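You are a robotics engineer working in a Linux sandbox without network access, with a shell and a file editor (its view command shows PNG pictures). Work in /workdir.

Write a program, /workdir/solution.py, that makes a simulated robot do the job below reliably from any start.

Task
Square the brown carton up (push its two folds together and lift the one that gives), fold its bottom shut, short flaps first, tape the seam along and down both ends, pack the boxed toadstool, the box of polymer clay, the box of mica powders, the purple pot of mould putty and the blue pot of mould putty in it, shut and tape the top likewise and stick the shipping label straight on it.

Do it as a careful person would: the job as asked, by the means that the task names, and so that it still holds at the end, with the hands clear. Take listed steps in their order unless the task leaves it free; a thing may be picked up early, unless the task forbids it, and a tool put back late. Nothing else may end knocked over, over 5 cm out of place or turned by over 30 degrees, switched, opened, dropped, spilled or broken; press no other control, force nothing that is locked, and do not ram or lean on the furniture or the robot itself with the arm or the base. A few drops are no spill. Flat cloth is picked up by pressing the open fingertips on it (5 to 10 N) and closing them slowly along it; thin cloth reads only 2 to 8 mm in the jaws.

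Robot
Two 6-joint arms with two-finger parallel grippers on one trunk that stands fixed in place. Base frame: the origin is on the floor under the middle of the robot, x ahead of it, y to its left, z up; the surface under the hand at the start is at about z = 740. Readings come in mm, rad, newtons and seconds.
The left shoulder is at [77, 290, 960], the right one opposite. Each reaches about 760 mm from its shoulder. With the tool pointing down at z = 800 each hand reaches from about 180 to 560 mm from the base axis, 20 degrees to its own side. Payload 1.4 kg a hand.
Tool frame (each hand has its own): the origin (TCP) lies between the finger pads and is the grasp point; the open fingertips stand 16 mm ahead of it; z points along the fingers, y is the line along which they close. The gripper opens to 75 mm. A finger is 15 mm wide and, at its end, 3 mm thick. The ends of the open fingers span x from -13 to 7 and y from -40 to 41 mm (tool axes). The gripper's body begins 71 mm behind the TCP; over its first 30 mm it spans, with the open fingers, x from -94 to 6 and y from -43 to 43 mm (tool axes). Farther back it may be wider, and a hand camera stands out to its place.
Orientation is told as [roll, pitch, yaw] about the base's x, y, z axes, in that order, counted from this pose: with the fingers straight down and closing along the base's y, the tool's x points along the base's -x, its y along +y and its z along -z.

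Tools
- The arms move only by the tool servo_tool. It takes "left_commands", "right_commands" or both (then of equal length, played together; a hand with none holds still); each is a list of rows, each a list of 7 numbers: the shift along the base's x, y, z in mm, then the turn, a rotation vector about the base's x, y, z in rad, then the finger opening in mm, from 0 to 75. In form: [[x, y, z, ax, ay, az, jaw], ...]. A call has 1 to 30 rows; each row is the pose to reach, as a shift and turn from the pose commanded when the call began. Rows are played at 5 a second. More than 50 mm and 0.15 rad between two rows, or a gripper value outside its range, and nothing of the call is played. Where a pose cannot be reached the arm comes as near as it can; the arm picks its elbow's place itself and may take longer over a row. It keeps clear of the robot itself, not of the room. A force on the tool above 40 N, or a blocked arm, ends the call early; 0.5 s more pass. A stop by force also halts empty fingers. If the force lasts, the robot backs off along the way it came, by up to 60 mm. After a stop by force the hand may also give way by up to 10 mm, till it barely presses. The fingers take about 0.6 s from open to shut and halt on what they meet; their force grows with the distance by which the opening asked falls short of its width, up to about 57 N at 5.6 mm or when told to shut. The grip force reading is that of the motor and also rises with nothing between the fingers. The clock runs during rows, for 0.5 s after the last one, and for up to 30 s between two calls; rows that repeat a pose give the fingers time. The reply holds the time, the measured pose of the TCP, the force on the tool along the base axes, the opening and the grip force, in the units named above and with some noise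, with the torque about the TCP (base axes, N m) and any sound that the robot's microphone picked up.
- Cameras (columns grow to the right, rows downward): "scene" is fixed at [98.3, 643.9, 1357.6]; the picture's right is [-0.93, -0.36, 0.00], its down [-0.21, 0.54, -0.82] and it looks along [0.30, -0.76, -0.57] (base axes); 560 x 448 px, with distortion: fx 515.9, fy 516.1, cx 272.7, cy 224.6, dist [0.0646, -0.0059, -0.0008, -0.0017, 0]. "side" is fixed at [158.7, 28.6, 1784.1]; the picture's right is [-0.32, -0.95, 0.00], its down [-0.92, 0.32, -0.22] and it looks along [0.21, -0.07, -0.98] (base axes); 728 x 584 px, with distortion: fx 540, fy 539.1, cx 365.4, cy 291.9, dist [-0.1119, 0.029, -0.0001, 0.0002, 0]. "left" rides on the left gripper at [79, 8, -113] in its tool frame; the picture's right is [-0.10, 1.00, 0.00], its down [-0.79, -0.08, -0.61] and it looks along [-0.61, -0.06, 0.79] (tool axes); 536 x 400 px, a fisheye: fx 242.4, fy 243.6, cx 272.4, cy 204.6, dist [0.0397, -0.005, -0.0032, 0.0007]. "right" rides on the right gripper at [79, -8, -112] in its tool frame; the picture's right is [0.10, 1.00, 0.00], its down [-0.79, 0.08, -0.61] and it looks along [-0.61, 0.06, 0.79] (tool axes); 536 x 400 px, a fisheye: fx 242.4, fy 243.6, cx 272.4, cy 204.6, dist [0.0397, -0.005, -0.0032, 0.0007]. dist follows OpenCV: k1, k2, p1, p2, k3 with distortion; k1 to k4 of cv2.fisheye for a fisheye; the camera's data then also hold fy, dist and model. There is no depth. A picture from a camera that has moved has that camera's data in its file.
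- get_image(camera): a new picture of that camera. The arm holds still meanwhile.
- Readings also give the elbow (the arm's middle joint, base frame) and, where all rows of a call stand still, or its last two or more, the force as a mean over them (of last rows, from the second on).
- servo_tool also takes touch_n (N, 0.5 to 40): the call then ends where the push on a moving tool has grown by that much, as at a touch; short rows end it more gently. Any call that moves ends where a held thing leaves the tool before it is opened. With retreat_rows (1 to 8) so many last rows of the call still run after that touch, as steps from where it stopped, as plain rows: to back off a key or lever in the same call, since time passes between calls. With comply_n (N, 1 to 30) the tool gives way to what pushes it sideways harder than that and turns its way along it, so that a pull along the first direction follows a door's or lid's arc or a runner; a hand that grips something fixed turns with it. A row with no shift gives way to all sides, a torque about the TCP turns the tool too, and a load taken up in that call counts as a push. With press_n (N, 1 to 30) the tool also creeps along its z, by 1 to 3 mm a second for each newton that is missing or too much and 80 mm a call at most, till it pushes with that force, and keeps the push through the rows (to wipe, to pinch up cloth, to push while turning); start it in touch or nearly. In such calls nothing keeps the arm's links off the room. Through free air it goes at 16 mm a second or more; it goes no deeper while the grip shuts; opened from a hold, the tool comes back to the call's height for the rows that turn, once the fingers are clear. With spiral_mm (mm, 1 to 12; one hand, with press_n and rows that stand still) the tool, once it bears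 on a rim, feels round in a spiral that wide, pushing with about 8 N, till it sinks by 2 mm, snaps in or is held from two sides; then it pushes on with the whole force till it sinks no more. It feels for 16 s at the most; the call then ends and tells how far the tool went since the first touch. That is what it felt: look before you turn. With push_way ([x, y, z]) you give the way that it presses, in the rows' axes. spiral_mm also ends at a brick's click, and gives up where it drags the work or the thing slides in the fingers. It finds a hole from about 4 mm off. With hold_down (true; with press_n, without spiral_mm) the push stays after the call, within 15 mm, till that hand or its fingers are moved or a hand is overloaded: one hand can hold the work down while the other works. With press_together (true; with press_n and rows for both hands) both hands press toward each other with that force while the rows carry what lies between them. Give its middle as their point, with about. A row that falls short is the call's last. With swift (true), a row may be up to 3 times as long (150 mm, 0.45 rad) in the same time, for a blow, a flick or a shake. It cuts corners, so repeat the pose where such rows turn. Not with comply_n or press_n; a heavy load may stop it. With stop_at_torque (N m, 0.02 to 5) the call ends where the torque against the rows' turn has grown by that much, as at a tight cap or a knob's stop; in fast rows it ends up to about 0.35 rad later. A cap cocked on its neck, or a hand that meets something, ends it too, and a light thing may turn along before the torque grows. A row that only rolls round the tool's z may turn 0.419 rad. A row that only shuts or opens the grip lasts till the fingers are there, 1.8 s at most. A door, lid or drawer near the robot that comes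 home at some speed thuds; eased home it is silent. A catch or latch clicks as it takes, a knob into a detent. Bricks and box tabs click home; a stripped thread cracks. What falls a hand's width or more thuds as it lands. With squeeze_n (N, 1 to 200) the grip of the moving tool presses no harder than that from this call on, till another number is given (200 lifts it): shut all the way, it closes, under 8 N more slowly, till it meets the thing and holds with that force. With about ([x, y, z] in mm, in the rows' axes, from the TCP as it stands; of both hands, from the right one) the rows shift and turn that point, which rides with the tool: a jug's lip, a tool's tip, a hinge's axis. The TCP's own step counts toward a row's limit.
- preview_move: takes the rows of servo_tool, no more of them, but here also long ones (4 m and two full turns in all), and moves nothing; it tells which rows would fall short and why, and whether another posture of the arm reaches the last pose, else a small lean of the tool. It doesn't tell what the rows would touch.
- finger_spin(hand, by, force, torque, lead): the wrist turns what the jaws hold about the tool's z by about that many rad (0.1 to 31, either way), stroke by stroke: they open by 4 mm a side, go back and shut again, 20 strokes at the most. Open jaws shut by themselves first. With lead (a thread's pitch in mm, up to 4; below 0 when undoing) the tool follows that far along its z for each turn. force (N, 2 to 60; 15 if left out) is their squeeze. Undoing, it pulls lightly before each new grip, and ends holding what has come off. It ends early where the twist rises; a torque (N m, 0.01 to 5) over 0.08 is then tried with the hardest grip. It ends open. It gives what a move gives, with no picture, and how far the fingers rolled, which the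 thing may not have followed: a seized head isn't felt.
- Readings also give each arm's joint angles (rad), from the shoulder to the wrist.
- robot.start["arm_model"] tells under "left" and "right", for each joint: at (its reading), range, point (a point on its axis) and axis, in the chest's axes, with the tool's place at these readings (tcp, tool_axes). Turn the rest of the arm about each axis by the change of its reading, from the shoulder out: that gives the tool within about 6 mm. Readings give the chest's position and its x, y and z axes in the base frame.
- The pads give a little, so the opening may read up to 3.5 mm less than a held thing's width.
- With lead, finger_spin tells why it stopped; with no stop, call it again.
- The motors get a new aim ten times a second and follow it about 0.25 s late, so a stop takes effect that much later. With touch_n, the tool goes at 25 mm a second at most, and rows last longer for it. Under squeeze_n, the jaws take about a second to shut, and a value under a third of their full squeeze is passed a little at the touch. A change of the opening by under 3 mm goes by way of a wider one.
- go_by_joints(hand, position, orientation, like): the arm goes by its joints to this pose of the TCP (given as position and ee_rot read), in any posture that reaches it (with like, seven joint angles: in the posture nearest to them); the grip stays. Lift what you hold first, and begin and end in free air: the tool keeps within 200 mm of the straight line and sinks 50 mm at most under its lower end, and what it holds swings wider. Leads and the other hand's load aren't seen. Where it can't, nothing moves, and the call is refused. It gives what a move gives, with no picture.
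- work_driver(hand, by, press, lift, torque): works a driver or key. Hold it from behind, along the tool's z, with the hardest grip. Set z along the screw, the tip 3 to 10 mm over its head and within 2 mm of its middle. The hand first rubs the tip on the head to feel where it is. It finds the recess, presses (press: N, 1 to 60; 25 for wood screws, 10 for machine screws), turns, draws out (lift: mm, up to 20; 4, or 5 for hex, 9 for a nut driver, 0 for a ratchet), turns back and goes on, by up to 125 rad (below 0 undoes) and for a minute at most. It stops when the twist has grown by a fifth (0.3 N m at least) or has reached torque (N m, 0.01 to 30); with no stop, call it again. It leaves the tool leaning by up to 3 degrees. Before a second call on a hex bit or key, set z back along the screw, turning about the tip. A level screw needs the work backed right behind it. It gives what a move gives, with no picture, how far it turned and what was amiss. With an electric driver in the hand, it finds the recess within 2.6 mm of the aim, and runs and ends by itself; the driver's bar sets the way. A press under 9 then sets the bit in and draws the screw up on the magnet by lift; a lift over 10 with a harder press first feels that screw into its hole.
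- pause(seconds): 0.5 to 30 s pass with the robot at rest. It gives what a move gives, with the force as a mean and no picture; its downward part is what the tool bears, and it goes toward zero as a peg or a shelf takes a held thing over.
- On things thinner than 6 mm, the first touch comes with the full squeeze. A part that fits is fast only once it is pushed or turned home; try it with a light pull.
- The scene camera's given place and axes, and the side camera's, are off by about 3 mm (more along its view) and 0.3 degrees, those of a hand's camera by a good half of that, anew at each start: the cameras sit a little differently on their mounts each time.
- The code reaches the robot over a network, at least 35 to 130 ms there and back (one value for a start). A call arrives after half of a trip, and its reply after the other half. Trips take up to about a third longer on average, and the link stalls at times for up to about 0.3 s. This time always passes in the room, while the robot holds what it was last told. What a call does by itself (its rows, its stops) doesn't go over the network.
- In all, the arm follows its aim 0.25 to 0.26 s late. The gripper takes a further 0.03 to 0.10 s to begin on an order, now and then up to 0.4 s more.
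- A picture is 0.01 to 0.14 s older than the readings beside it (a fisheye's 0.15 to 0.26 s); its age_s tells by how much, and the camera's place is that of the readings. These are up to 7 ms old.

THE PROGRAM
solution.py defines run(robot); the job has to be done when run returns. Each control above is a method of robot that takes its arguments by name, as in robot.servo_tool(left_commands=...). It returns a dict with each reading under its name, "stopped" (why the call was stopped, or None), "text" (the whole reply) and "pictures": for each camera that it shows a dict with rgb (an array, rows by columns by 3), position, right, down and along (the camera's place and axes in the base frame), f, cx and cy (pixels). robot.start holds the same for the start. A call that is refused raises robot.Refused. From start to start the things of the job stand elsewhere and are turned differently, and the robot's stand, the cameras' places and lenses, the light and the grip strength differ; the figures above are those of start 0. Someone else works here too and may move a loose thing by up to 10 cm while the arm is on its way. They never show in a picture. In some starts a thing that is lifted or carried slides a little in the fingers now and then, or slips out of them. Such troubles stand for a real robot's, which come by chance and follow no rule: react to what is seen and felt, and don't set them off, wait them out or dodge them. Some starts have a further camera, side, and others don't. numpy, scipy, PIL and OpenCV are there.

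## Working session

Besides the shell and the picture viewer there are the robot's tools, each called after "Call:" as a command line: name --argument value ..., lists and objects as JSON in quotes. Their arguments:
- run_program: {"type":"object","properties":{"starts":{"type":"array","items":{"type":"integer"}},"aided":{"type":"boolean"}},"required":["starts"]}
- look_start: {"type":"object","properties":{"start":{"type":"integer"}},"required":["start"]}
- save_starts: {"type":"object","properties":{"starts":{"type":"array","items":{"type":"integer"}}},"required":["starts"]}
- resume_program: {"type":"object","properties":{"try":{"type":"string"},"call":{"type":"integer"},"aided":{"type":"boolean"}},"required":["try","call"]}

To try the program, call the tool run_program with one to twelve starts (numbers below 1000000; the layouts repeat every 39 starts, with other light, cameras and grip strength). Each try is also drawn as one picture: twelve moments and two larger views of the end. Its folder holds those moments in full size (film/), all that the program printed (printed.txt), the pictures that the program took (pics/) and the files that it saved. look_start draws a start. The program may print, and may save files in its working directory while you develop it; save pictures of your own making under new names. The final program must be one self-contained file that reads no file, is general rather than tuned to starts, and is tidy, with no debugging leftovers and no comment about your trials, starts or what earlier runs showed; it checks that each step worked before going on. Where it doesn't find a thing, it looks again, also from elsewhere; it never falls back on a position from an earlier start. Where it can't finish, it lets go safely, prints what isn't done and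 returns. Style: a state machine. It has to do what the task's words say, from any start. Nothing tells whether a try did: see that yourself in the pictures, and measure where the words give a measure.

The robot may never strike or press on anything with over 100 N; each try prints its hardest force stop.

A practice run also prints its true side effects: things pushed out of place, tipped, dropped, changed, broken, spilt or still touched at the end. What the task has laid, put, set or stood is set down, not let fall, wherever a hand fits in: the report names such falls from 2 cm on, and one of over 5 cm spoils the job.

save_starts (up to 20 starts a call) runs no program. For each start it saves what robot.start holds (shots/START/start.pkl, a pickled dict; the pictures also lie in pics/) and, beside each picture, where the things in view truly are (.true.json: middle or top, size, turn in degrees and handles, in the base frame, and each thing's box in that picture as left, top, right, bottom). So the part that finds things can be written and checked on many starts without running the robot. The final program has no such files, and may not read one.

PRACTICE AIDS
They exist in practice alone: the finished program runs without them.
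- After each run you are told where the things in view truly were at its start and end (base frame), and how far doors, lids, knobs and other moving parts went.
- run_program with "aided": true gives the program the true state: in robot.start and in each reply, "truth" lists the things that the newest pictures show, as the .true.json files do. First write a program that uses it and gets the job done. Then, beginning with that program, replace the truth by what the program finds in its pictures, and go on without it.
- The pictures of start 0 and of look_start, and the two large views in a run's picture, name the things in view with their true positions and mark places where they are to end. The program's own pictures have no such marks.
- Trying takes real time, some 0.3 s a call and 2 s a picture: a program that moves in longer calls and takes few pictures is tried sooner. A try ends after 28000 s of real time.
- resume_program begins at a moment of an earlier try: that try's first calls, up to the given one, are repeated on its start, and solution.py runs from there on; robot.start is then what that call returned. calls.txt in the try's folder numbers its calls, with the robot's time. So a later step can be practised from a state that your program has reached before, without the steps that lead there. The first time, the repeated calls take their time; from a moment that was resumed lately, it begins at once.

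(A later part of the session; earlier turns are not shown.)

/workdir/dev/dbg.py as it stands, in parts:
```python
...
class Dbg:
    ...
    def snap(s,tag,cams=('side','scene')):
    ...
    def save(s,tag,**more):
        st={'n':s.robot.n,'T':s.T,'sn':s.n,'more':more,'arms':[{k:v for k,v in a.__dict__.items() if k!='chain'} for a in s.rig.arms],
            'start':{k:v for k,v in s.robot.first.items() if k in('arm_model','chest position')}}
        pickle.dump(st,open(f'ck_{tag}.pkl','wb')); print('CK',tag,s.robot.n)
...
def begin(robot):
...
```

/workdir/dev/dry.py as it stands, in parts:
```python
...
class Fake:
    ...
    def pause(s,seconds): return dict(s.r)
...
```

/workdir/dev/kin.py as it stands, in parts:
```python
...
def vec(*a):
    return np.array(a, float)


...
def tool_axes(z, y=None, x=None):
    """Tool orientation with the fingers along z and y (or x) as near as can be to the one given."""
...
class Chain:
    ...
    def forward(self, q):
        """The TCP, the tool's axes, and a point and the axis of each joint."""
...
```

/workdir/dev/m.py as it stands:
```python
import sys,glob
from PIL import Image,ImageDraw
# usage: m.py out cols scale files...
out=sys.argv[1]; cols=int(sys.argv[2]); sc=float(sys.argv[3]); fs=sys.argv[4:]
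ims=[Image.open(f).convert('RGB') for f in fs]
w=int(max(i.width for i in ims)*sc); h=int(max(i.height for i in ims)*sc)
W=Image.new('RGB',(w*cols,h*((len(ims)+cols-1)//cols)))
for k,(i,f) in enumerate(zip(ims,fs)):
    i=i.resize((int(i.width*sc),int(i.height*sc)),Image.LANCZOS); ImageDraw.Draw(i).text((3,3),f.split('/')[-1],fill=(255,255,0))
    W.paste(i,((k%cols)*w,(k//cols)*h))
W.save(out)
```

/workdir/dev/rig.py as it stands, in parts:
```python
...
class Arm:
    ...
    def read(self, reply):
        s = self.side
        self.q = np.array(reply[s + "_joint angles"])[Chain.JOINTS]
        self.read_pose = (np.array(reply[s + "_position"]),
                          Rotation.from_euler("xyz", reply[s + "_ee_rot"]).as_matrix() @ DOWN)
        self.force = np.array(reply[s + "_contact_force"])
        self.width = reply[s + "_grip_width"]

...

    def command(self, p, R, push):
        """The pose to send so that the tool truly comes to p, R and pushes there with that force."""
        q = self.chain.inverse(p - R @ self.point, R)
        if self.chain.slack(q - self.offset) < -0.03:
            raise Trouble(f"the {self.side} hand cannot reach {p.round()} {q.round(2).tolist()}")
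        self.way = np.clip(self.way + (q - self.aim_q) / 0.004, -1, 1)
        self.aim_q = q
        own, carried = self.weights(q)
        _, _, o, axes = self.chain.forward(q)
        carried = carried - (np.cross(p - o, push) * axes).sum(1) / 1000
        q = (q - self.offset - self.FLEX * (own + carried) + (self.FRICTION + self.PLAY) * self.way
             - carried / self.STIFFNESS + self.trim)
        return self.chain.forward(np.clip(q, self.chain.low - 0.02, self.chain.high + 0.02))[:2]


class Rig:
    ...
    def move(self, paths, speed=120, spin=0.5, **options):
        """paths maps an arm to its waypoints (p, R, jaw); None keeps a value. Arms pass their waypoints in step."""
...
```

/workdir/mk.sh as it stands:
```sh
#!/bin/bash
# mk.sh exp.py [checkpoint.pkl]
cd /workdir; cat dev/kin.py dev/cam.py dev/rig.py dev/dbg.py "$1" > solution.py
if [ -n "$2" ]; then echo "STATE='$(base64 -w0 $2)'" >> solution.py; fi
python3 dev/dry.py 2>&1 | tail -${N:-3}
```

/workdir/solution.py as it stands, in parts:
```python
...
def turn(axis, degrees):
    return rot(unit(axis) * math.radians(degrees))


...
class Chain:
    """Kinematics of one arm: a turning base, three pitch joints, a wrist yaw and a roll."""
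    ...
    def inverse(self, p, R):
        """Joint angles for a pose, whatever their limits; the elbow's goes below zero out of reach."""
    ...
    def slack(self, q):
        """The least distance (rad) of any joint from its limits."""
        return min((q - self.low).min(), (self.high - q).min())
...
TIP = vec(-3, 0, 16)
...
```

Call:
resume_program --try "011_start1" --call 13 --aided true

```text
start 1: the program ran to its end; ended at 75 s after 24 calls; force stops 0; side effects: pk gun is still touched; picture: runs/012_start1/film.png
truly, at the start (base frame, mm): brown carton middle [505.0, 35.0, 742.0], turned -90.0 degrees; boxed toadstool middle [611.0, 346.0, 761.0], turned 155.0 degrees; brown carton inside top [460.0, 35.0, 818.0], turned -90.0 degrees; box of polymer clay middle [553.0, 222.0, 757.0], turned -32.0 degrees; box of mica powders middle [638.0, 186.0, 756.0], turned -100.0 degrees; pot of mould putty middle [460.0, 227.0, 761.0], turned 107.0 degrees; pot of mould putty middle [417.0, 336.0, 761.0], turned 16.0 degrees; shipping label middle [675.0, -285.0, 815.0], turned -90.0 degrees; brown carton left bottom flap middle [420.0, 65.0, 748.0], turned to 0.0 degrees (shut 90.0, open 0.0); red tape gun middle [469.0, -378.0, 769.0], turned 6.0 degrees; brown carton front bottom flap middle [416.0, 35.0, 742.0], turned to 0.0 degrees (shut 90.0, open 0.0); brown carton left wall middle [505.0, 65.0, 748.0], turned to 2.0 degrees (shut 90.0, open 0.0); brown carton left top flap middle [590.0, 65.0, 748.0], turned to 0.0 degrees (shut 90.0, open 0.0); brown carton right bottom flap middle [420.0, -145.0, 744.0], turned to -0.0 degrees (shut 90.0, open 0.0); brown carton front top flap middle [594.0, 35.0, 742.0], turned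 to 0.0 degrees (shut 90.0, open 0.0); brown carton back bottom flap middle [416.0, -115.0, 751.0], turned to 0.0 degrees (shut 90.0, open 0.0)
truly, at the end (base frame, mm): brown carton middle [505.0, 35.0, 742.0], turned -90.0 degrees; boxed toadstool middle [611.0, 346.0, 761.0], turned 155.0 degrees; brown carton inside top [460.0, 35.0, 818.0], turned -90.0 degrees; box of polymer clay middle [553.0, 222.0, 757.0], turned -32.0 degrees; box of mica powders middle [638.0, 186.0, 756.0], turned -100.0 degrees; pot of mould putty middle [460.0, 227.0, 761.0], turned 107.0 degrees; pot of mould putty middle [417.0, 336.0, 761.0], turned 16.0 degrees; shipping label middle [675.0, -285.0, 815.0], turned -90.0 degrees; red tape gun middle [377.0, 71.0, 933.0], turned 1.0 degrees; brown carton left bottom flap middle [420.0, 65.0, 748.0], turned to 0.0 degrees (shut 90.0, open 0.0); brown carton front bottom flap middle [416.0, 35.0, 742.0], turned to 0.0 degrees (shut 90.0, open 0.0); brown carton left wall middle [505.0, 65.0, 748.0], turned to 2.0 degrees (shut 90.0, open 0.0); brown carton back bottom flap middle [416.0, -115.0, 751.0], turned to 0.0 degrees (shut 90.0, open 0.0); brown carton back wall middle [505.0, -115.0, 751.0], turned to 178.0 degrees (shut 90.0, open 0.0); brown carton left top flap middle [590.0, 65.0, 748.0], turned to 0.0 degrees (shut 90.0, open 0.0); brown carton front top flap middle [594.0, 35.0, 742.0], turned to 0.0 degrees (shut 90.0, open 0.0)
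truly, parts that move: brown carton left bottom flap turns from 90 (shut) to 0 (open) degrees: 0 at the start, 0 to 0 on the way, 0 at the end; brown carton front bottom flap turns from 90 (shut) to 0 (open) degrees: 0 at the start, 0 to 0 on the way, 0 at the end; brown carton left wall turns from 90 (shut) to 0 (open) degrees: 2 at the start, 2 to 2 on the way, 2 at the end; brown carton left top flap turns from 90 (shut) to 0 (open) degrees: 0 at the start, 0 to 0 on the way, 0 at the end; brown carton right bottom flap turns from 90 (shut) to 0 (open) degrees: -0 at the start, -0 to -0 on the way, -0 at the end; brown carton front top flap turns from 90 (shut) to 0 (open) degrees: 0 at the start, 0 to 0 on the way, 0 at the end; brown carton back bottom flap turns from 90 (shut) to 0 (open) degrees: 0 at the start, 0 to 0 on the way, 0 at the end; brown carton back wall turns from 90 (shut) to 0 (open) degrees: 178 at the start, 178 to 178 on the way, 178 at the end
down bbf=0 bw=178 fbf=0 ftf=0 lbf=0 ltf=0 lw=2 ([505, 35, 742], -90.0, 0) l d[-1.5  0.6 -2. ] F[-4. -1. -1.] w75 r d[-6.4 -0.1 -5.4] F[-0.  0.  6.] w22
{'name': 'red tape gun', 'centre': [499.0, -22.0, 912.0], 'size': [307.0, 125.0, 58.0], 'yaw': -58.0, 'tilt': 91, 'foot_top_z': [748.0, 1077.0], 'handles': [[466.0, 31.0, 984.0]]}
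rock bbf=0 bw=178 fbf=0 lbf=0 ltf=0 lw=2 rbf=-0 ([505, 35, 742], -90.0, 0) l d[-1.   0.6 -1.5] F[-4. -1.  0.] w75 r d[-3.4 -1.1 -4.2] F[-2. -1.  7.] w22
{'name': 'red tape gun', 'centre': [479.0, -35.0, 912.0], 'size': [307.0, 125.0, 58.0], 'yaw': -41.0, 'tilt': 101, 'foot_top_z': [746.0, 1078.0], 'handles': [[434.0, 12.0, 981.0]]}
pull bbf=0 bw=178 fbf=0 ftf=0 lbf=0 ltf=0 lw=2 ([505, 35, 742], -90.0, 0) l d[-1.   0.6 -1.5] F[-4. -1. -0.] w75 r d[ -1.9 -14.3  -5. ] F[-1. -5.  3.] w22
lift bbf=0 bw=178 fbf=0 ftf=0 lbf=0 ltf=0 lw=2 ([505, 35, 742], -90.0, 0) l d[-0.4  0.6 -1. ] F[-4. -2.  0.] w75 r d[ 1.  -1.8 -0.7] F[ 0. -1. -7.] w22
down bbf=0 bw=178 fbf=0 ftf=0 lbf=0 ltf=0 lw=2 ([505, 35, 742], -90.0, 0) l d[ 0.7  0.3 -1.9] F[5. 0. 2.] w75 r d[-10.8  -2.2  -6.7] F[-2. -1.  5.] w22
{'name': 'red tape gun', 'centre': [481.0, 78.0, 909.0], 'size': [307.0, 125.0, 58.0], 'yaw': -3.0, 'tilt': 87, 'foot_top_z': [744.0, 1075.0], 'handles': [[420.0, 80.0, 982.0]]}
rock bbf=0 bw=178 fbf=0 ftf=0 lbf=0 ltf=0 lw=2 ([505, 35, 742], -90.0, 0) l d[ 0.2  0.3 -2. ] F[6. 0. 1.] w75 r d[-5.  -0.2 -5.3] F[-2.  0.  6.] w22
{'name': 'red tape gun', 'centre': [484.0, 46.0, 909.0], 'size': [307.0, 125.0, 58.0], 'yaw': 19.0, 'tilt': 101, 'foot_top_z': [743.0, 1076.0], 'handles': [[421.0, 31.0, 979.0]]}
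pull bbf=0 bw=178 fbf=0 lbf=0 ltf=0 lw=2 rbf=-0 ([505, 35, 742], -90.0, 0) l d[ 0.2 -0.1 -2. ] F[4. 0. 2.] w75 r d[-1.8 -6.6 -7.4] F[3. 2. 2.] w22
lift bbf=0 bw=178 fbf=0 lbf=0 ltf=0 lw=2 rbf=-0 ([505, 35, 742], -90.0, 0) l d[-0.3 -0.1 -2.4] F[5. 1. 2.] w75 r d[ 2.4 -0.4  1.7] F[-1. -2. -8.] w22
```

```bash
cd /workdir && head -3 runs/012_start1/calls.txt; python3 dev/m.py pics/a.png 3 1 runs/012_start1/s0[013]*_left.png runs/012_start1/s0[367]*_scene.png
```

```text
1 3.1 s servo_tool
2 4.7 s servo_tool
3 6.5 s servo_tool
```

View /workdir/pics/a.png

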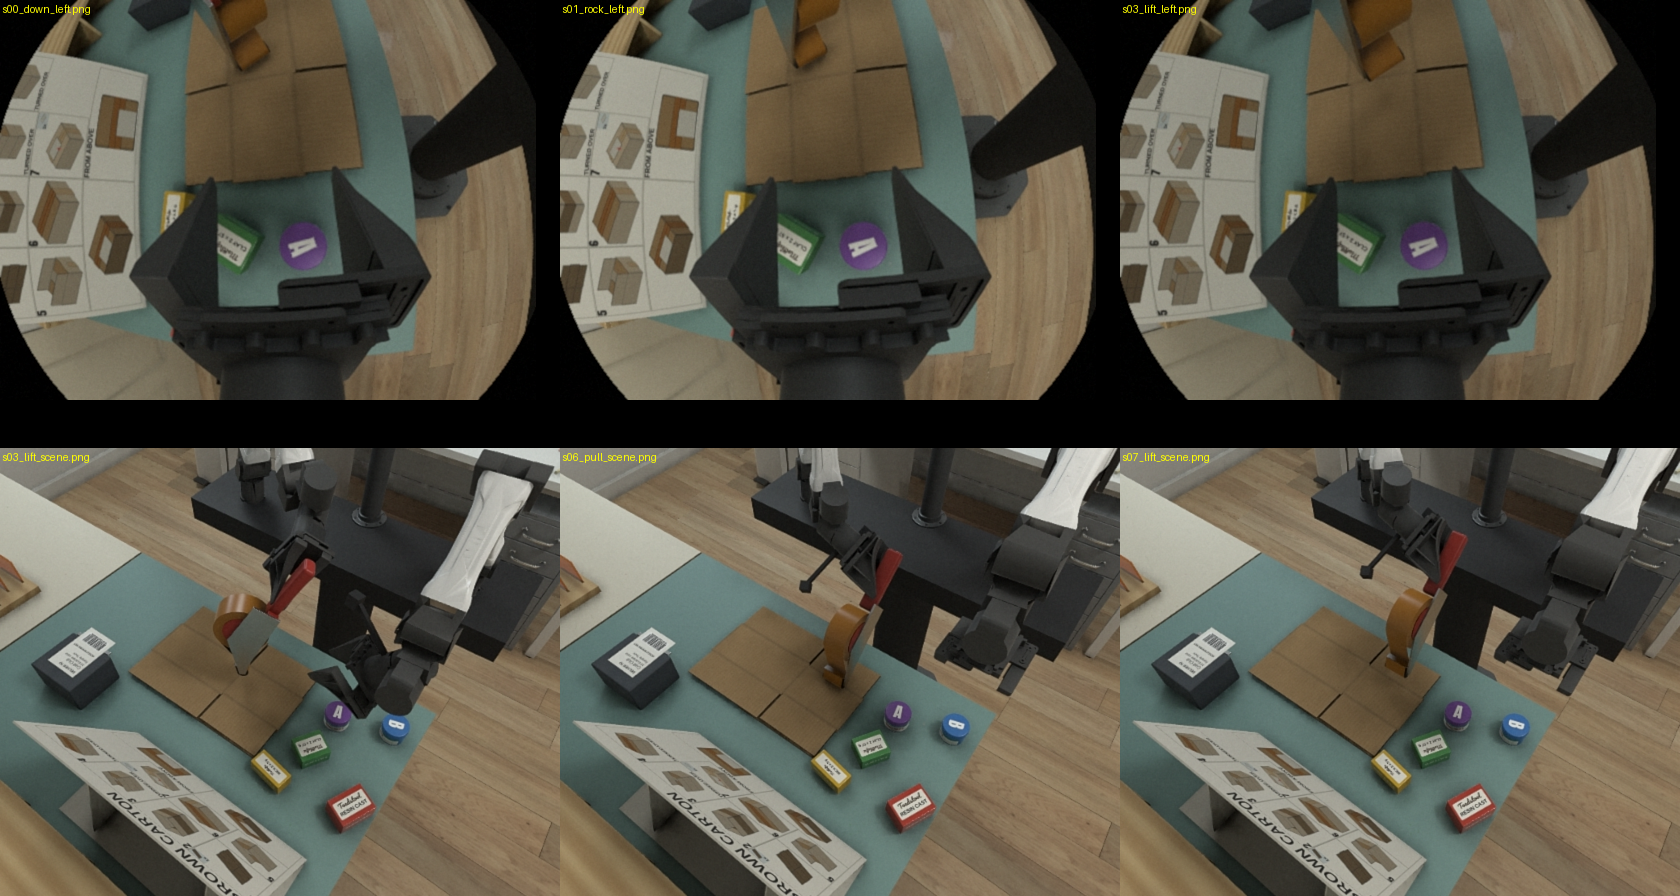

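```bash
cd /workdir && cat > dev/e8.py <<'E'
def run(robot):
    robot,rig,L,R,D=begin(robot)
    x=505; yl=140
    RL=tool_axes(vec(0,-.57,-.82),x=-X); RR=tool_axes(vec(0,.55,-.8),x=-X)
    rig.move({L:[(vec(x,yl+12,860),RL,0),(vec(x,yl+12,750),)],R:[(vec(x,yl-372,860),RR,10),(vec(x,yl-372,750),)]})
    rig.move({L:[(vec(x,yl+12,740),None,None,-4*Z)],R:[(vec(x,yl-372,745),None,None,-4*Z)]},speed=30)
    rig.move({L:[(vec(x,yl+3,740),None,None,-4*Z-4*Y)],R:[(vec(x,yl-360,745),None,None,-4*Z+8*Y)]},speed=10)
    rig.move({R:[(vec(x,yl-360,765),None,None,8*Y)]},speed=20)
    for f in (15,20,25):
        rig.move({L:[(None,None,None,-Y*(f-4)-6*Z)],R:[(vec(x,yl-360,755+f),None,None,Y*f-Z*f*.08)]},speed=4)
        T=D.snap('push%d'%f,('side',))
        if D.T['left wall']['now']>8: break
    def arc(a,f=Y*2): return (vec(x,yl-210-150*math.cos(math.radians(a))-3,742+150*math.sin(math.radians(a))-min(a,60)/8),None,None,f)
    rig.move({R:[arc(30)],L:[(None,None,None,-2*Y-4*Z)]},speed=40)
    rig.move({R:[arc(a) for a in range(35,96,5)]},speed=60)
    D.snap('a95',('scene',))
    rig.move({R:[arc(95,-3*Z)]*2,L:[(None,None,None,0*Y),(L.p+Y*10+Z*40,),(L.p+Y*140+Z*130,)]},speed=100)
    D.save('a95'); D.snap('left off',('scene',))
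    for top in (115,130,145,160):
        rig.move({R:[arc(a,-2*Z) for a in range(top-15,top+1,5)]},speed=60); D.snap('a%d'%top,('scene',))
    rig.move({R:[arc(a,0*Z) for a in range(top,85,-10)]+[(arc(90)[0]+40*Z,)]},speed=60); D.snap('rel',('scene',))
    for k in range(3):
        robot.pause(seconds=5); D.snap('rel',('scene',))
E
./mk.sh dev/e8.py
```

```text
  File "/workdir/solution.py", line 218, in command
    raise Trouble(f"the {self.side} hand cannot reach {p.round()} {q.round(2).tolist()}")
solution.Trouble: the left hand cannot reach [505. 283. 870.] [-0.18, 1.06, 0.73, 1.47, 0.97, -0.22]
```

Call:
run_program --starts '[1]' --aided true

```text
start 1: the program crashed; ended at 19 s after 9 calls; force stops 0; side effects: pk carton right is still touched; pk carton back is still touched; pk carton left is still touched; pk clay is still touched; picture: runs/013_start1/film.png
truly, at the start (base frame, mm): brown carton middle [505.0, 35.0, 742.0], turned -90.0 degrees; boxed toadstool middle [611.0, 346.0, 761.0], turned 155.0 degrees; brown carton inside top [460.0, 35.0, 818.0], turned -90.0 degrees; box of polymer clay middle [553.0, 222.0, 757.0], turned -32.0 degrees; box of mica powders middle [638.0, 186.0, 756.0], turned -100.0 degrees; pot of mould putty middle [460.0, 227.0, 761.0], turned 107.0 degrees; pot of mould putty middle [417.0, 336.0, 761.0], turned 16.0 degrees; shipping label middle [675.0, -285.0, 815.0], turned -90.0 degrees; brown carton left bottom flap middle [420.0, 65.0, 748.0], turned to 0.0 degrees (shut 90.0, open 0.0); red tape gun middle [469.0, -378.0, 769.0], turned 6.0 degrees; brown carton front bottom flap middle [416.0, 35.0, 742.0], turned to 0.0 degrees (shut 90.0, open 0.0); brown carton left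 wall middle [505.0, 65.0, 748.0], turned to 2.0 degrees (shut 90.0, open 0.0); brown carton left top flap middle [590.0, 65.0, 748.0], turned to 0.0 degrees (shut 90.0, open 0.0); brown carton right bottom flap middle [420.0, -145.0, 744.0], turned to -0.0 degrees (shut 90.0, open 0.0); brown carton front top flap middle [594.0, 35.0, 742.0], turned to 0.0 degrees (shut 90.0, open 0.0); brown carton back bottom flap middle [416.0, -115.0, 751.0], turned to 0.0 degrees (shut 90.0, open 0.0)
truly, at the end (base frame, mm): brown carton middle [505.0, 44.0, 743.0], turned -90.0 degrees; boxed toadstool middle [611.0, 346.0, 761.0], turned 155.0 degrees; brown carton inside top [460.0, 43.0, 820.0], turned -90.0 degrees; box of polymer clay middle [553.0, 222.0, 757.0], turned -32.0 degrees; box of mica powders middle [639.0, 192.0, 756.0], turned -101.0 degrees; pot of mould putty middle [460.0, 227.0, 761.0], turned 107.0 degrees; pot of mould putty middle [417.0, 336.0, 761.0], turned 16.0 degrees; shipping label middle [675.0, -285.0, 815.0], turned -90.0 degrees; brown carton left wall middle [504.0, 157.0, 821.0], turned to 94.8 degrees (shut 90.0, open 0.0); brown carton right wall middle [505.0, -57.0, 819.0], turned to 94.8 degrees (shut 90.0, open 0.0); brown carton left bottom flap middle [419.0, 156.0, 821.0], turned to 0.0 degrees (shut 90.0, open 0.0); brown carton left top flap middle [589.0, 157.0, 821.0], turned to 0.1 degrees (shut 90.0, open 0.0); brown carton right bottom flap middle [420.0, -58.0, 819.0], turned to -0.0 degrees (shut 90.0, open 0.0); brown carton back wall middle [505.0, 55.0, 897.0], turned to 85.2 degrees (shut 90.0, open 0.0); brown carton right top flap middle [590.0, -56.0, 819.0], turned to -0.0 degrees (shut 90.0, open 0.0);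 brown carton front bottom flap middle [416.0, 44.0, 743.0], turned to 0.1 degrees (shut 90.0, open 0.0)
truly, parts that move: brown carton left bottom flap turns from 90 (shut) to 0 (open) degrees: 0 at the start, 0 to 0 on the way, 0 at the end; brown carton front bottom flap turns from 90 (shut) to 0 (open) degrees: 0 at the start, 0 to 0.1 on the way, 0.1 at the end; brown carton left wall turns from 90 (shut) to 0 (open) degrees: 2 at the start, 2 to 94.8 on the way, 94.8 at the end; brown carton left top flap turns from 90 (shut) to 0 (open) degrees: 0 at the start, 0 to 0.1 on the way, 0.1 at the end; brown carton right bottom flap turns from 90 (shut) to 0 (open) degrees: -0 at the start, -0 to -0 on the way, -0 at the end; brown carton front top flap turns from 90 (shut) to 0 (open) degrees: 0 at the start, 0 to 0 on the way, 0 at the end; brown carton back bottom flap turns from 90 (shut) to 0 (open) degrees: 0 at the start, 0 to 0 on the way, 0 at the end; brown carton back wall turns from 90 (shut) to 0 (open) degrees: 178 at the start, 85.2 to 178 on the way, 85.2 at the end
push15 bbf=0 bw=166.1 fbf=0 lbf=0 ltf=0 lw=13.9 rbf=-0 rtf=-0 ([505, 46, 742], -90.0, 0) l d[-4.2  3.8 -2.1] F[-8. 13.  9.] w0 r d[-0.6 11.8  2.5] F[ -2. -13.  -0.] w9
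a95 bbf=0 bw=85.2 fbf=0.1 lbf=0 ltf=0.1 lw=94.8 rbf=-0 rtf=-0 ([505, 44, 743], -90.0, 1) l d[-3.9  5.5 -2.1] F[-0.  4.  7.] w0 r d[1.7 1.8 3.1] F[-1. -3.  1.] w10
Traceback (most recent call last):
  File "solution.py", line 355, in run
    rig.move({R:[arc(95,-3*Z)]*2,L:[(None,None,None,0*Y),(L.p+Y*10+Z*40,),(L.p+Y*140+Z*130,)]},speed=100)
    ~~~~~~~~^^^^^^^^^^^^^^^^^^^^^^^^^^^^^^^^^^^^^^^^^^^^^^^^^^^^^^^^^^^^^^^^^^^^^^^^^^^^^^^^^^^^^^^^^^^^^
  File "solution.py", line 255, in move
    rows[arm].append(arm.command(p + t * shift, rot(t * twist) @ R, push + t * more) + (jaw + t * opening,))
                     ~~~~~~~~~~~^^^^^^^^^^^^^^^^^^^^^^^^^^^^^^^^^^^^^^^^^^^^^^^^^^^^
  File "solution.py", line 218, in command
    raise Trouble(f"the {self.side} hand cannot reach {p.round()} {q.round(2).tolist()}")
<run_path>.Trouble: the left hand cannot reach [505. 283. 870.] [-0.18, 1.06, 0.73, 1.47, 0.97, -0.22]
```

```bash
cd /workdir && sed -i 's/(L.p+Y\*140+Z\*130,)/(L.p+Y*140+Z*130-X*90,)/' dev/e8.py && ./mk.sh dev/e8.py
```

```text
rel bbf=0 fbf=0 ftf=0 lbf=0 ltf=0 lw=2 rbf=-0 ([505, 35, 742], -90.0, 0) l d[-3.5  2.   1.1] F[-0.  1.  0.] w0 r d[ 0.3 -1.  -2.1] F[0. 0. 0.] w10
rel bbf=0 fbf=0 ftf=0 lbf=0 ltf=0 lw=2 rbf=-0 ([505, 35, 742], -90.0, 0) l d[-3.5  2.   1.1] F[-0.  1.  0.] w0 r d[ 0.3 -1.  -2.1] F[0. 0. 0.] w10
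time 37.900000000000006
```

Call:
run_program --starts '[1]' --aided true

```text
start 1: the program ran to its end; ended at 53 s after 27 calls; force stops 0; side effects: none; picture: runs/014_start1/film.png
truly, at the start (base frame, mm): brown carton middle [505.0, 35.0, 742.0], turned -90.0 degrees; boxed toadstool middle [611.0, 346.0, 761.0], turned 155.0 degrees; brown carton inside top [460.0, 35.0, 818.0], turned -90.0 degrees; box of polymer clay middle [553.0, 222.0, 757.0], turned -32.0 degrees; box of mica powders middle [638.0, 186.0, 756.0], turned -100.0 degrees; pot of mould putty middle [460.0, 227.0, 761.0], turned 107.0 degrees; pot of mould putty middle [417.0, 336.0, 761.0], turned 16.0 degrees; shipping label middle [675.0, -285.0, 815.0], turned -90.0 degrees; brown carton left bottom flap middle [420.0, 65.0, 748.0], turned to 0.0 degrees (shut 90.0, open 0.0); red tape gun middle [469.0, -378.0, 769.0], turned 6.0 degrees; brown carton front bottom flap middle [416.0, 35.0, 742.0], turned to 0.0 degrees (shut 90.0, open 0.0); brown carton left wall middle [505.0, 65.0, 748.0], turned to 2.0 degrees (shut 90.0, open 0.0); brown carton left top flap middle [590.0, 65.0, 748.0], turned to 0.0 degrees (shut 90.0, open 0.0); brown carton right bottom flap middle [420.0, -145.0, 744.0], turned to -0.0 degrees (shut 90.0, open 0.0); brown carton front top flap middle [594.0, 35.0, 742.0], turned to 0.0 degrees (shut 90.0, open 0.0); brown carton back bottom flap middle [416.0, -115.0, 751.0], turned to 0.0 degrees (shut 90.0, open 0.0)
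truly, at the end (base frame, mm): brown carton middle [507.0, 58.0, 742.0], turned -90.0 degrees; boxed toadstool middle [611.0, 346.0, 761.0], turned 155.0 degrees; brown carton inside top [462.0, 58.0, 818.0], turned -90.0 degrees; box of polymer clay middle [554.0, 251.0, 757.0], turned -16.0 degrees; box of mica powders middle [656.0, 243.0, 756.0], turned -112.0 degrees; pot of mould putty middle [465.0, 253.0, 761.0], turned 111.0 degrees; pot of mould putty middle [417.0, 336.0, 761.0], turned 16.0 degrees; shipping label middle [675.0, -285.0, 815.0], turned -90.0 degrees; brown carton right wall middle [508.0, -54.0, 818.0], turned to 85.5 degrees (shut 90.0, open 0.0); brown carton back wall middle [507.0, 47.0, 895.0], turned to 94.5 degrees (shut 90.0, open 0.0); brown carton right bottom flap middle [423.0, -55.0, 818.0], turned to -0.0 degrees (shut 90.0, open 0.0); brown carton left bottom flap middle [421.0, 159.0, 819.0], turned to 0.0 degrees (shut 90.0, open 0.0); brown carton back bottom flap middle [418.0, 46.0, 895.0], turned to 0.0 degrees (shut 90.0, open 0.0); brown carton right top flap middle [593.0, -54.0, 818.0], turned to -0.0 degrees (shut 90.0, open 0.0); brown carton back top flap middle [596.0, 47.0, 895.0], turned to -0.3 degrees (shut 90.0, open 0.0); brown carton left wall middle [506.0, 159.0, 819.0], turned to 85.5 degrees (shut 90.0, open 0.0)
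truly, parts that move: brown carton left bottom flap turns from 90 (shut) to 0 (open) degrees: 0 at the start, 0 to 0 on the way, 0 at the end; brown carton front bottom flap turns from 90 (shut) to 0 (open) degrees: 0 at the start, 0 to 0.3 on the way, 0.3 at the end; brown carton left wall turns from 90 (shut) to 0 (open) degrees: 2 at the start, 2 to 135 on the way, 85.5 at the end; brown carton left top flap turns from 90 (shut) to 0 (open) degrees: 0 at the start, 0 to 1.2 on the way, 1.2 at the end; brown carton right bottom flap turns from 90 (shut) to 0 (open) degrees: -0 at the start, -0 to -0 on the way, -0 at the end; brown carton front top flap turns from 90 (shut) to 0 (open) degrees: 0 at the start, 0 to 0.1 on the way, 0.1 at the end; brown carton back bottom flap turns from 90 (shut) to 0 (open) degrees: 0 at the start, 0 to 0 on the way, 0 at the end; brown carton back wall turns from 90 (shut) to 0 (open) degrees: 178 at the start, 45 to 178 on the way, 94.5 at the end
push15 bbf=0 bw=165.6 fbf=0 lbf=0 ltf=0 lw=14.4 rbf=-0 rtf=-0 ([505, 45, 742], -90.0, 0) l d[-4.3  2.6 -2. ] F[-2. 14.  7.] w0 r d[ 0.8 10.5  4.3] F[  6. -15.  -1.] w9
a95 bbf=0 bw=84.3 fbf=0.1 lbf=0 ltf=0.1 lw=95.7 rbf=-0 rtf=-0 ([505, 43, 743], -90.0, 1) l d[-3.   4.9 -1.8] F[-1.  4.  7.] w0 r d[3.2 2.3 2.8] F[ 3. -2.  2.] w10
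CK a95 10
left off bbf=0 btf=0 bw=84.7 fbf=0.1 lbf=0 lw=95.3 rbf=-0 rtf=-0 ([504, 42, 742], -89.0, 0) l d[-0.7 -1.3 -2. ] F[ 6.  1. -1.] w0 r d[2.9 1.1 1.5] F[ 6. -0.  7.] w10
a115 bbf=0 btf=0 bw=65.7 fbf=0.1 lbf=0 lw=114.3 rbf=-0 rtf=-0 rw=114.3  l d[-0.7 -0.5 -2.1] F[ 5.  1. -0.] w0 r d[ 0.1 -0.5  3.1] F[ 1. -2.  3.] w10
a130 bbf=0 btf=-0 bw=49.6 fbf=0.1 lbf=0 rbf=-0 rtf=-0 rw=130.4 ([504, 42, 742], -89.0, 0) l d[-0.7 -0.5 -2.1] F[ 4. -1. -1.] w0 r d[-0.5  1.   2.3] F[-9. -4.  2.] w10
a145 bbf=0 bw=45 fbf=0.3 ftf=0 lbf=0 rbf=-0 rtf=-0 rw=135 ([505, 50, 742], -90.0, 0) l d[-0.7 -0.5 -2.1] F[ 4. -0. -0.] w0 r d[ 7.2 -6.9 21.8] F[-8. -8.  6.] w10
a160 bbf=0 bw=45 fbf=0.3 ftf=0.1 lbf=0 rbf=-0 rtf=-0 rw=135 ([511, 75, 742], -90.0, 0) l d[-0.7 -0.5 -2.1] F[ 6.  2. -0.] w0 r d[13.8 -0.3 55.1] F[-4. -7. 14.] w10
rel bbf=0 btf=-0.3 bw=94.5 lbf=0 ltf=1.2 lw=85.5 rbf=-0 rtf=-0 ([507, 58, 742], -90.0, 0) l d[-1.2 -0.7 -2.4] F[ 4.  1. -1.] w0 r d[-1.6  0.9 -2.6] F[-15.  -2.  -4.] w10
rel bbf=0 btf=-0.3 bw=94.5 lbf=0 ltf=1.2 lw=85.5 rbf=-0 rtf=-0 ([507, 58, 742], -90.0, 0) l d[-1.2 -0.7 -2.4] F[ 4.  1. -1.] w0 r d[-1.6  0.9 -2.6] F[-15.  -2.  -4.] w10
rel bbf=0 btf=-0.3 bw=94.5 lbf=0 ltf=1.2 lw=85.5 rbf=-0 rtf=-0 ([507, 58, 742], -90.0, 0) l d[-1.2 -0.7 -2.4] F[ 4.  1. -1.] w0 r d[-1.6  0.9 -2.6] F[-15.  -2.  -4.] w10
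rel bbf=0 btf=-0.3 bw=94.5 lbf=0 ltf=1.2 lw=85.5 rbf=-0 rtf=-0 ([507, 58, 742], -90.0, 0) l d[-1.2 -0.7 -2.4] F[ 4.  1. -1.] w0 r d[-1.6  0.9 -2.6] F[-15.  -2.  -4.] w10
```

```bash
cd /workdir && cat > dev/a9.py <<'E'
import sys; sys.path.insert(0,'/workdir')
from solution import *
st=pickle.load(open('/workdir/shots/1/start.pkl','rb'))
for c0,c1,yaw in (((507,52),(430,-40),25),((304,-100),(330,-100),0),((400,-200),(400,-200),0),((520,-195),(480,-195),0)):
  for side,s in (('left',1),('right',-1)):
    ch=Chain(st,side); out=[]
    for a in range(-50,51,10):
        for rho in range(0,360,15):
            n=-s*Y; w=turn(Y,rho)@Z; R0=tool_axes(turn(w,a)@n,y=w)
            sl=9
            for t in np.linspace(0,1,7):
                B=turn(Z,yaw*t)@turn(Y,90*t); c=vec(*(vec(*c0)*(1-t)+vec(*c1)*t),740+78*math.cos(t*math.pi/2)+127*math.sin(t*math.pi/2)+(15 if t else 0))
                R=B@R0; sl=min(sl,ch.slack(ch.inverse(c+B@(-n*109)-R@TIP,R)))
            out.append((round(sl,2),a,rho,R0[:,2].round(2).tolist(),R0[:,0].round(1).tolist()))
    print(c0,side); [print('  ',o) for o in sorted(out,reverse=True)[:3]]
E
python3 dev/a9.py | sed 's/np.float64//'; tail -12 runs/014_start1/calls.txt | head -6
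```

```text
(507, 52) left
   ((0.44), 50, 45, [0.54, -0.64, -0.54], [0.5, 0.8, -0.5])
   ((0.42), 40, 30, [0.56, -0.77, -0.32], [0.7, 0.6, -0.4])
   ((0.4), 50, 30, [0.66, -0.64, -0.38], [0.6, 0.8, -0.3])
(507, 52) right
   ((-0.24), -40, 0, [0.64, 0.77, 0.0], [-0.8, 0.6, 0.0])
   ((-0.29), -50, 0, [0.77, 0.64, 0.0], [-0.6, 0.8, 0.0])
   ((-0.34), -30, 345, [0.48, 0.87, 0.13], [-0.8, 0.5, -0.2])
(304, -100) left
   ((0.13), 30, 60, [0.25, -0.87, -0.43], [0.4, 0.5, -0.8])
   ((0.12), 40, 45, [0.45, -0.77, -0.45], [0.5, 0.6, -0.5])
   ((0.08), 50, 45, [0.54, -0.64, -0.54], [0.5, 0.8, -0.5])
(304, -100) right
   ((0.1), -30, 30, [0.43, 0.87, -0.25], [-0.8, 0.5, 0.4])
   ((0.09), -40, 30, [0.56, 0.77, -0.32], [-0.7, 0.6, 0.4])
   ((0.06), -20, 30, [0.3, 0.94, -0.17], [-0.8, 0.3, 0.5])
(400, -200) left
   ((0.31), 40, 30, [0.56, -0.77, -0.32], [0.7, 0.6, -0.4])
   ((0.25), 30, 45, [0.35, -0.87, -0.35], [0.6, 0.5, -0.6])
   ((0.22), 20, 45, [0.24, -0.94, -0.24], [0.7, 0.3, -0.7])
(400, -200) right
   ((-0.02), -50, 15, [0.74, 0.64, -0.2], [-0.6, 0.8, 0.2])
   ((-0.08), -40, 15, [0.62, 0.77, -0.17], [-0.7, 0.6, 0.2])
   ((-0.15), 50, 195, [0.74, 0.64, -0.2], [0.6, -0.8, -0.2])
(520, -195) left
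   ((0.28), 0, 75, [0.0, -1.0, 0.0], [0.3, 0.0, -1.0])
   ((0.27), 20, 30, [0.3, -0.94, -0.17], [0.8, 0.3, -0.5])
   ((0.27), 0, 90, [0.0, -1.0, 0.0], [0.0, 0.0, -1.0])
(520, -195) right
   ((-0.05), -40, 0, [0.64, 0.77, 0.0], [-0.8, 0.6, 0.0])
   ((-0.17), -30, 0, [0.5, 0.87, 0.0], [-0.9, 0.5, 0.0])
   ((-0.17), -50, 0, [0.77, 0.64, 0.0], [-0.6, 0.8, 0.0])
16 28.3 s servo_tool
17 28.4 s get_image
18 30.4 s servo_tool
19 30.4 s get_image
20 36.2 s servo_tool
21 36.3 s get_image
```

```bash
cd /workdir && cat > dev/e9.py <<'E'
def run(robot):
    robot,rig,L,R,D=begin(robot)
    x=505; yl=140
    def arc(a,f=Y*2): return (vec(x,yl-210-150*math.cos(math.radians(a))-3,742+150*math.sin(math.radians(a))-min(a,60)/8),None,None,f)
    rig.move({R:[arc(a,-2*Z) for a in range(100,136,5)]},speed=60); D.snap('a135',('scene',))
    rig.move({R:[arc(a,0*Z) for a in range(130,85,-10)]+[(arc(90)[0]+40*Z,)]},speed=60); D.snap('rel',('side',))
    c0=vec(*D.T['brown carton']['centre'])+vec(0,-5,76); c1=vec(430,-40,0)
    w=turn(Y,45)@Z; RL=tool_axes(turn(w,50)@-Y,y=w); RR=tool_axes(vec(.5,.7,-.5),x=-Z)
    rig.move({L:[(c0+130*Y+80*Z,RL,66),(c0+130*Y,)],R:[(c0-150*Y+110*Z,RR,0),(c0-130*Y,)]})
    rig.move({L:[(c0+113*Y,),(None,None,None,-7*Y)],R:[(c0-113*Y,),(None,None,None,7*Y)]},speed=30); D.snap('squeeze',('scene','left'))
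    pl,pr=[],[]
    for t in np.linspace(0,1,7):
        B=turn(Z,25*t)@turn(Y,90*t); c=c0*(1-t)+c1*t; c[2]=740+78*math.cos(t*math.pi/2)+127*math.sin(t*math.pi/2)+15
        pl.append((c+113*B@Y,B@RL,None,-7*B@Y)); pr.append((c-113*B@Y,turn(Z,25*t)@RR,None,7*B@Y))
    rig.move({L:pl,R:pr},speed=60); D.snap('turned',('scene',))
    rig.move({L:[(L.p-18*Z,)],R:[(R.p-18*Z,)]},speed=30); D.snap('set',('scene',))
    t=B@Y
    rig.move({L:[(None,None,None,0*Y),(L.p+30*t,)],R:[(None,None,None,0*Y),(R.p-30*t,)]},speed=40); D.snap('free',('scene','side'))
    D.save('stood')
    print({k:v['centre'] for k,v in D.T.items() if 'wall' in k})
E
./mk.sh dev/e9.py runs/014_start1/ck_a95.pkl
```

```text
CK stood 27
{'left wall': [505.0, 65.0, 748.0], 'back wall': [505.0, 57.0, 896.0]}
time 23.7
```

Call:
resume_program --try "014_start1" --call 10 --aided true

```text
start 1: the program ran to its end; ended at 47 s after 17 calls; force stops 0; side effects: none; picture: runs/015_start1/film.png
truly, at the start (base frame, mm): brown carton middle [505.0, 35.0, 742.0], turned -90.0 degrees; boxed toadstool middle [611.0, 346.0, 761.0], turned 155.0 degrees; brown carton inside top [460.0, 35.0, 818.0], turned -90.0 degrees; box of polymer clay middle [553.0, 222.0, 757.0], turned -32.0 degrees; box of mica powders middle [638.0, 186.0, 756.0], turned -100.0 degrees; pot of mould putty middle [460.0, 227.0, 761.0], turned 107.0 degrees; pot of mould putty middle [417.0, 336.0, 761.0], turned 16.0 degrees; shipping label middle [675.0, -285.0, 815.0], turned -90.0 degrees; brown carton left bottom flap middle [420.0, 65.0, 748.0], turned to 0.0 degrees (shut 90.0, open 0.0); red tape gun middle [469.0, -378.0, 769.0], turned 6.0 degrees; brown carton front bottom flap middle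 [416.0, 35.0, 742.0], turned to 0.0 degrees (shut 90.0, open 0.0); brown carton left wall middle [505.0, 65.0, 748.0], turned to 2.0 degrees (shut 90.0, open 0.0); brown carton left top flap middle [590.0, 65.0, 748.0], turned to 0.0 degrees (shut 90.0, open 0.0); brown carton right bottom flap middle [420.0, -145.0, 744.0], turned to -0.0 degrees (shut 90.0, open 0.0); brown carton front top flap middle [594.0, 35.0, 742.0], turned to 0.0 degrees (shut 90.0, open 0.0); brown carton back bottom flap middle [416.0, -115.0, 751.0], turned to 0.0 degrees (shut 90.0, open 0.0)
truly, at the end (base frame, mm): brown carton middle [342.0, -65.0, 866.0], turned -69.0 degrees; boxed toadstool middle [611.0, 346.0, 761.0], turned 155.0 degrees; brown carton inside top [413.0, -38.0, 911.0], turned -69.0 degrees; box of polymer clay middle [553.0, 222.0, 757.0], turned -32.0 degrees; box of mica powders middle [644.0, 212.0, 756.0], turned -105.0 degrees; pot of mould putty middle [460.0, 227.0, 761.0], turned 107.0 degrees; pot of mould putty middle [417.0, 336.0, 761.0], turned 16.0 degrees; shipping label middle [675.0, -285.0, 815.0], turned -90.0 degrees; brown carton right wall middle [454.0, -146.0, 866.0], turned to 83.0 degrees (shut 90.0, open 0.0); brown carton left wall middle [379.0, 54.0, 866.0], turned to 83.0 degrees (shut 90.0, open 0.0); brown carton right bottom flap middle [453.0, -146.0, 951.0], turned to 1.4 degrees (shut 90.0, open 0.0); brown carton left bottom flap middle [379.0, 53.0, 951.0], turned to 1.4 degrees (shut 90.0, open 0.0); brown carton right top flap middle [454.0, -147.0, 782.0], turned to -0.0 degrees (shut 90.0, open 0.0); brown carton left top flap middle [379.0, 53.0, 782.0], turned to 1.3 degrees (shut 90.0, open 0.0); brown carton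 back wall middle [491.0, -28.0, 866.0], turned to 97.0 degrees (shut 90.0, open 0.0); brown carton back bottom flap middle [491.0, -28.0, 955.0], turned to 0.0 degrees (shut 90.0, open 0.0)
truly, parts that move: brown carton left bottom flap turns from 90 (shut) to 0 (open) degrees: 0 at the start, 0 to 9.4 on the way, 1.4 at the end; brown carton front bottom flap turns from 90 (shut) to 0 (open) degrees: 0 at the start, 0 to 0.1 on the way, 0.1 at the end; brown carton left wall turns from 90 (shut) to 0 (open) degrees: 2 at the start, 2 to 135 on the way, 83 at the end; brown carton left top flap turns from 90 (shut) to 0 (open) degrees: 0 at the start, 0 to 1.3 on the way, 1.3 at the end; brown carton right bottom flap turns from 90 (shut) to 0 (open) degrees: -0 at the start, -0 to 1.7 on the way, 1.4 at the end; brown carton front top flap turns from 90 (shut) to 0 (open) degrees: 0 at the start, 0 to 0 on the way, 0 at the end; brown carton back bottom flap turns from 90 (shut) to 0 (open) degrees: 0 at the start, 0 to 0 on the way, 0 at the end; brown carton back wall turns from 90 (shut) to 0 (open) degrees: 178 at the start, 45 to 178 on the way, 97 at the end
a135 bbf=0 bw=45 fbf=0.1 ftf=0 lbf=0 rbf=-0 rtf=-0 rw=135 ([504, 42, 742], -89.0, 0) l d[-0.8 -0.5 -2.1] F[ 4.  1. -1.] w0 r d[0.1 0.8 3.1] F[-9. -4.  3.] w10
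rel bbf=0 btf=-0 bw=103.1 lbf=0 lw=76.9 rbf=-0 rtf=-0 rw=76.9 ([504, 43, 742], -89.0, 0) l d[-0.8 -0.5 -2.1] F[ 4. -0. -1.] w0 r d[-1.2  0.1  0.4] F[ 1.  0. -1.] w10
squeeze bbf=0 bw=95.8 lbf=6.2 ltf=1.3 lw=84.2 rbf=-0 rtf=-0 rw=84.2 ([508, 47, 744], -85.0, 1) l d[-5.9 -4.6 -3.2] F[-7.  9.  3.] w66 r d[1.5 2.6 3.3] F[ -5. -10.   1.] w0
turned bbf=0 bw=83.6 lbf=9.2 ltf=1.3 lw=96.4 rbf=1.5 rtf=-0 rw=96.4 ([350, -70, 868], -75.0, 80) l d[ 8.6 -4.   8. ] F[-1.  6.  4.] w66 r d[-1.2  1.7  2.4] F[-2. -4.  0.] w0
set bbf=0 bw=87.1 lbf=8.8 ltf=1.3 lw=92.9 rbf=1.5 rtf=-0 rw=92.9 ([350, -73, 868], -72.0, 86) l d[ 5.9 -5.9 14.2] F[-3.  7.  3.] w66 r d[ 6.1  2.9 10.9] F[ 5. -5.  3.] w0
free bbf=0 btf=-0 bw=97 lbf=1.4 ltf=1.3 lw=83 rbf=1.4 rtf=-0 rw=83 ([342, -65, 866], -69.0, 90) l d[-0.6 -1.5  1.1] F[ 5. -2. -1.] w66 r d[-0.4  0.1  0.2] F[-7.  3.  0.] w0
CK stood 27
{'left wall': [379.0, 54.0, 866.0], 'back wall': [491.0, -28.0, 866.0], 'right wall': [454.0, -146.0, 866.0]}
```

```bash
cd /workdir && cat >> dev/dbg.py <<'E'
def frame(D):
    c=D.T['brown carton']; a=math.radians(c['yaw']); t=-vec(math.cos(a),math.sin(a),0); n=np.cross(t,Z)
    w=math.radians(D.T['left wall']['now']); m=vec(*c['centre'])+76.5*(n*math.sin(w)-t*math.cos(w)); m[2]=0
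    return m,t,n
E
cat > dev/e10.py <<'E'
def run(robot):
    robot,rig,L,R,D=begin(robot)
    c,t,n=frame(D); H=914
    Rs={a:tool_axes(-a.sign*t*.6-Z*.8+n*.15,x=a.sign*t) for a in rig.arms}
    def at(a,ang,r=55): 
        s,k=math.sin(math.radians(ang)),math.cos(math.radians(ang))
        return (c+a.sign*t*(107-r*s+6*k)+Z*(H+r*k+6*s),)
    rig.move({a:[(c+a.sign*t*170+Z*900,None,0),(c+a.sign*t*170+Z*960,Rs[a]),(c+a.sign*t*125+Z*965,)] for a in rig.arms})
    D.snap('ready',('scene',))
    for top in (60,90,120,150):
        rig.move({a:[at(a,g) for g in range(0,top+1,10)] for a in rig.arms},speed=60); D.snap('f%d'%top,('side','scene'))
        rig.move({a:[at(a,g) for g in range(top,-1,-10)] for a in rig.arms},speed=60); D.snap('rel',('side',))
    rig.move({a:[(a.p+40*Z+a.sign*t*60,)] for a in rig.arms}); D.save('short'); D.snap('end')
E
./mk.sh dev/e10.py runs/015_start1/ck_stood.pkl
```

```text
  File "/workdir/solution.py", line 218, in command
    raise Trouble(f"the {self.side} hand cannot reach {p.round()} {q.round(2).tolist()}")
solution.Trouble: the right hand cannot reach [ 477. -205.  960.] [0.03, 0.6, 1.12, 1.49, 0.92, -1.99]
```

```bash
cd /workdir && python3 - <<'E'
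s=open('dev/rig.py').read()
s=s.replace('''    def command(self, p, R, push):''','''    def ease(self, p, R):
        """The orientation nearest to R that the wrist can take with the steered point at p."""
        for _ in range(12):
            q = self.chain.inverse(p - R @ self.point, R)
            within = np.clip(q, self.chain.low + self.offset, self.chain.high + self.offset)
            if np.abs(within - q).max() < 0.004:
                break
            within[3] -= np.sign(q[3]) * min(0.15, 0.3 * max(0, within[2] - q[2])) + within[2] - q[2]
            R = self.chain.forward(within)[1]
        return R

    def command(self, p, R, push):''')
s=s.replace('''        q = self.chain.inverse(p - R @ self.point, R)
        if self.chain.slack''','''        R = self.ease(p, R)
        q = self.chain.inverse(p - R @ self.point, R)
        if self.chain.slack''')
open('dev/rig.py','w').write(s)
E
./mk.sh dev/e10.py runs/015_start1/ck_stood.pkl; wc -l runs/015_start1/calls.txt
```

```text
CK short 50
end bbf=0 fbf=0 ftf=0 lbf=0 ltf=0 lw=2 rbf=-0 ([505, 35, 742], -90.0, 0) l d[0.  0.2 6. ] F[-0.  1.  0.] w0 r d[-0.1 -1.5  1.8] F[0. 0. 0.] w0
time 27.4
27 runs/015_start1/calls.txt
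```

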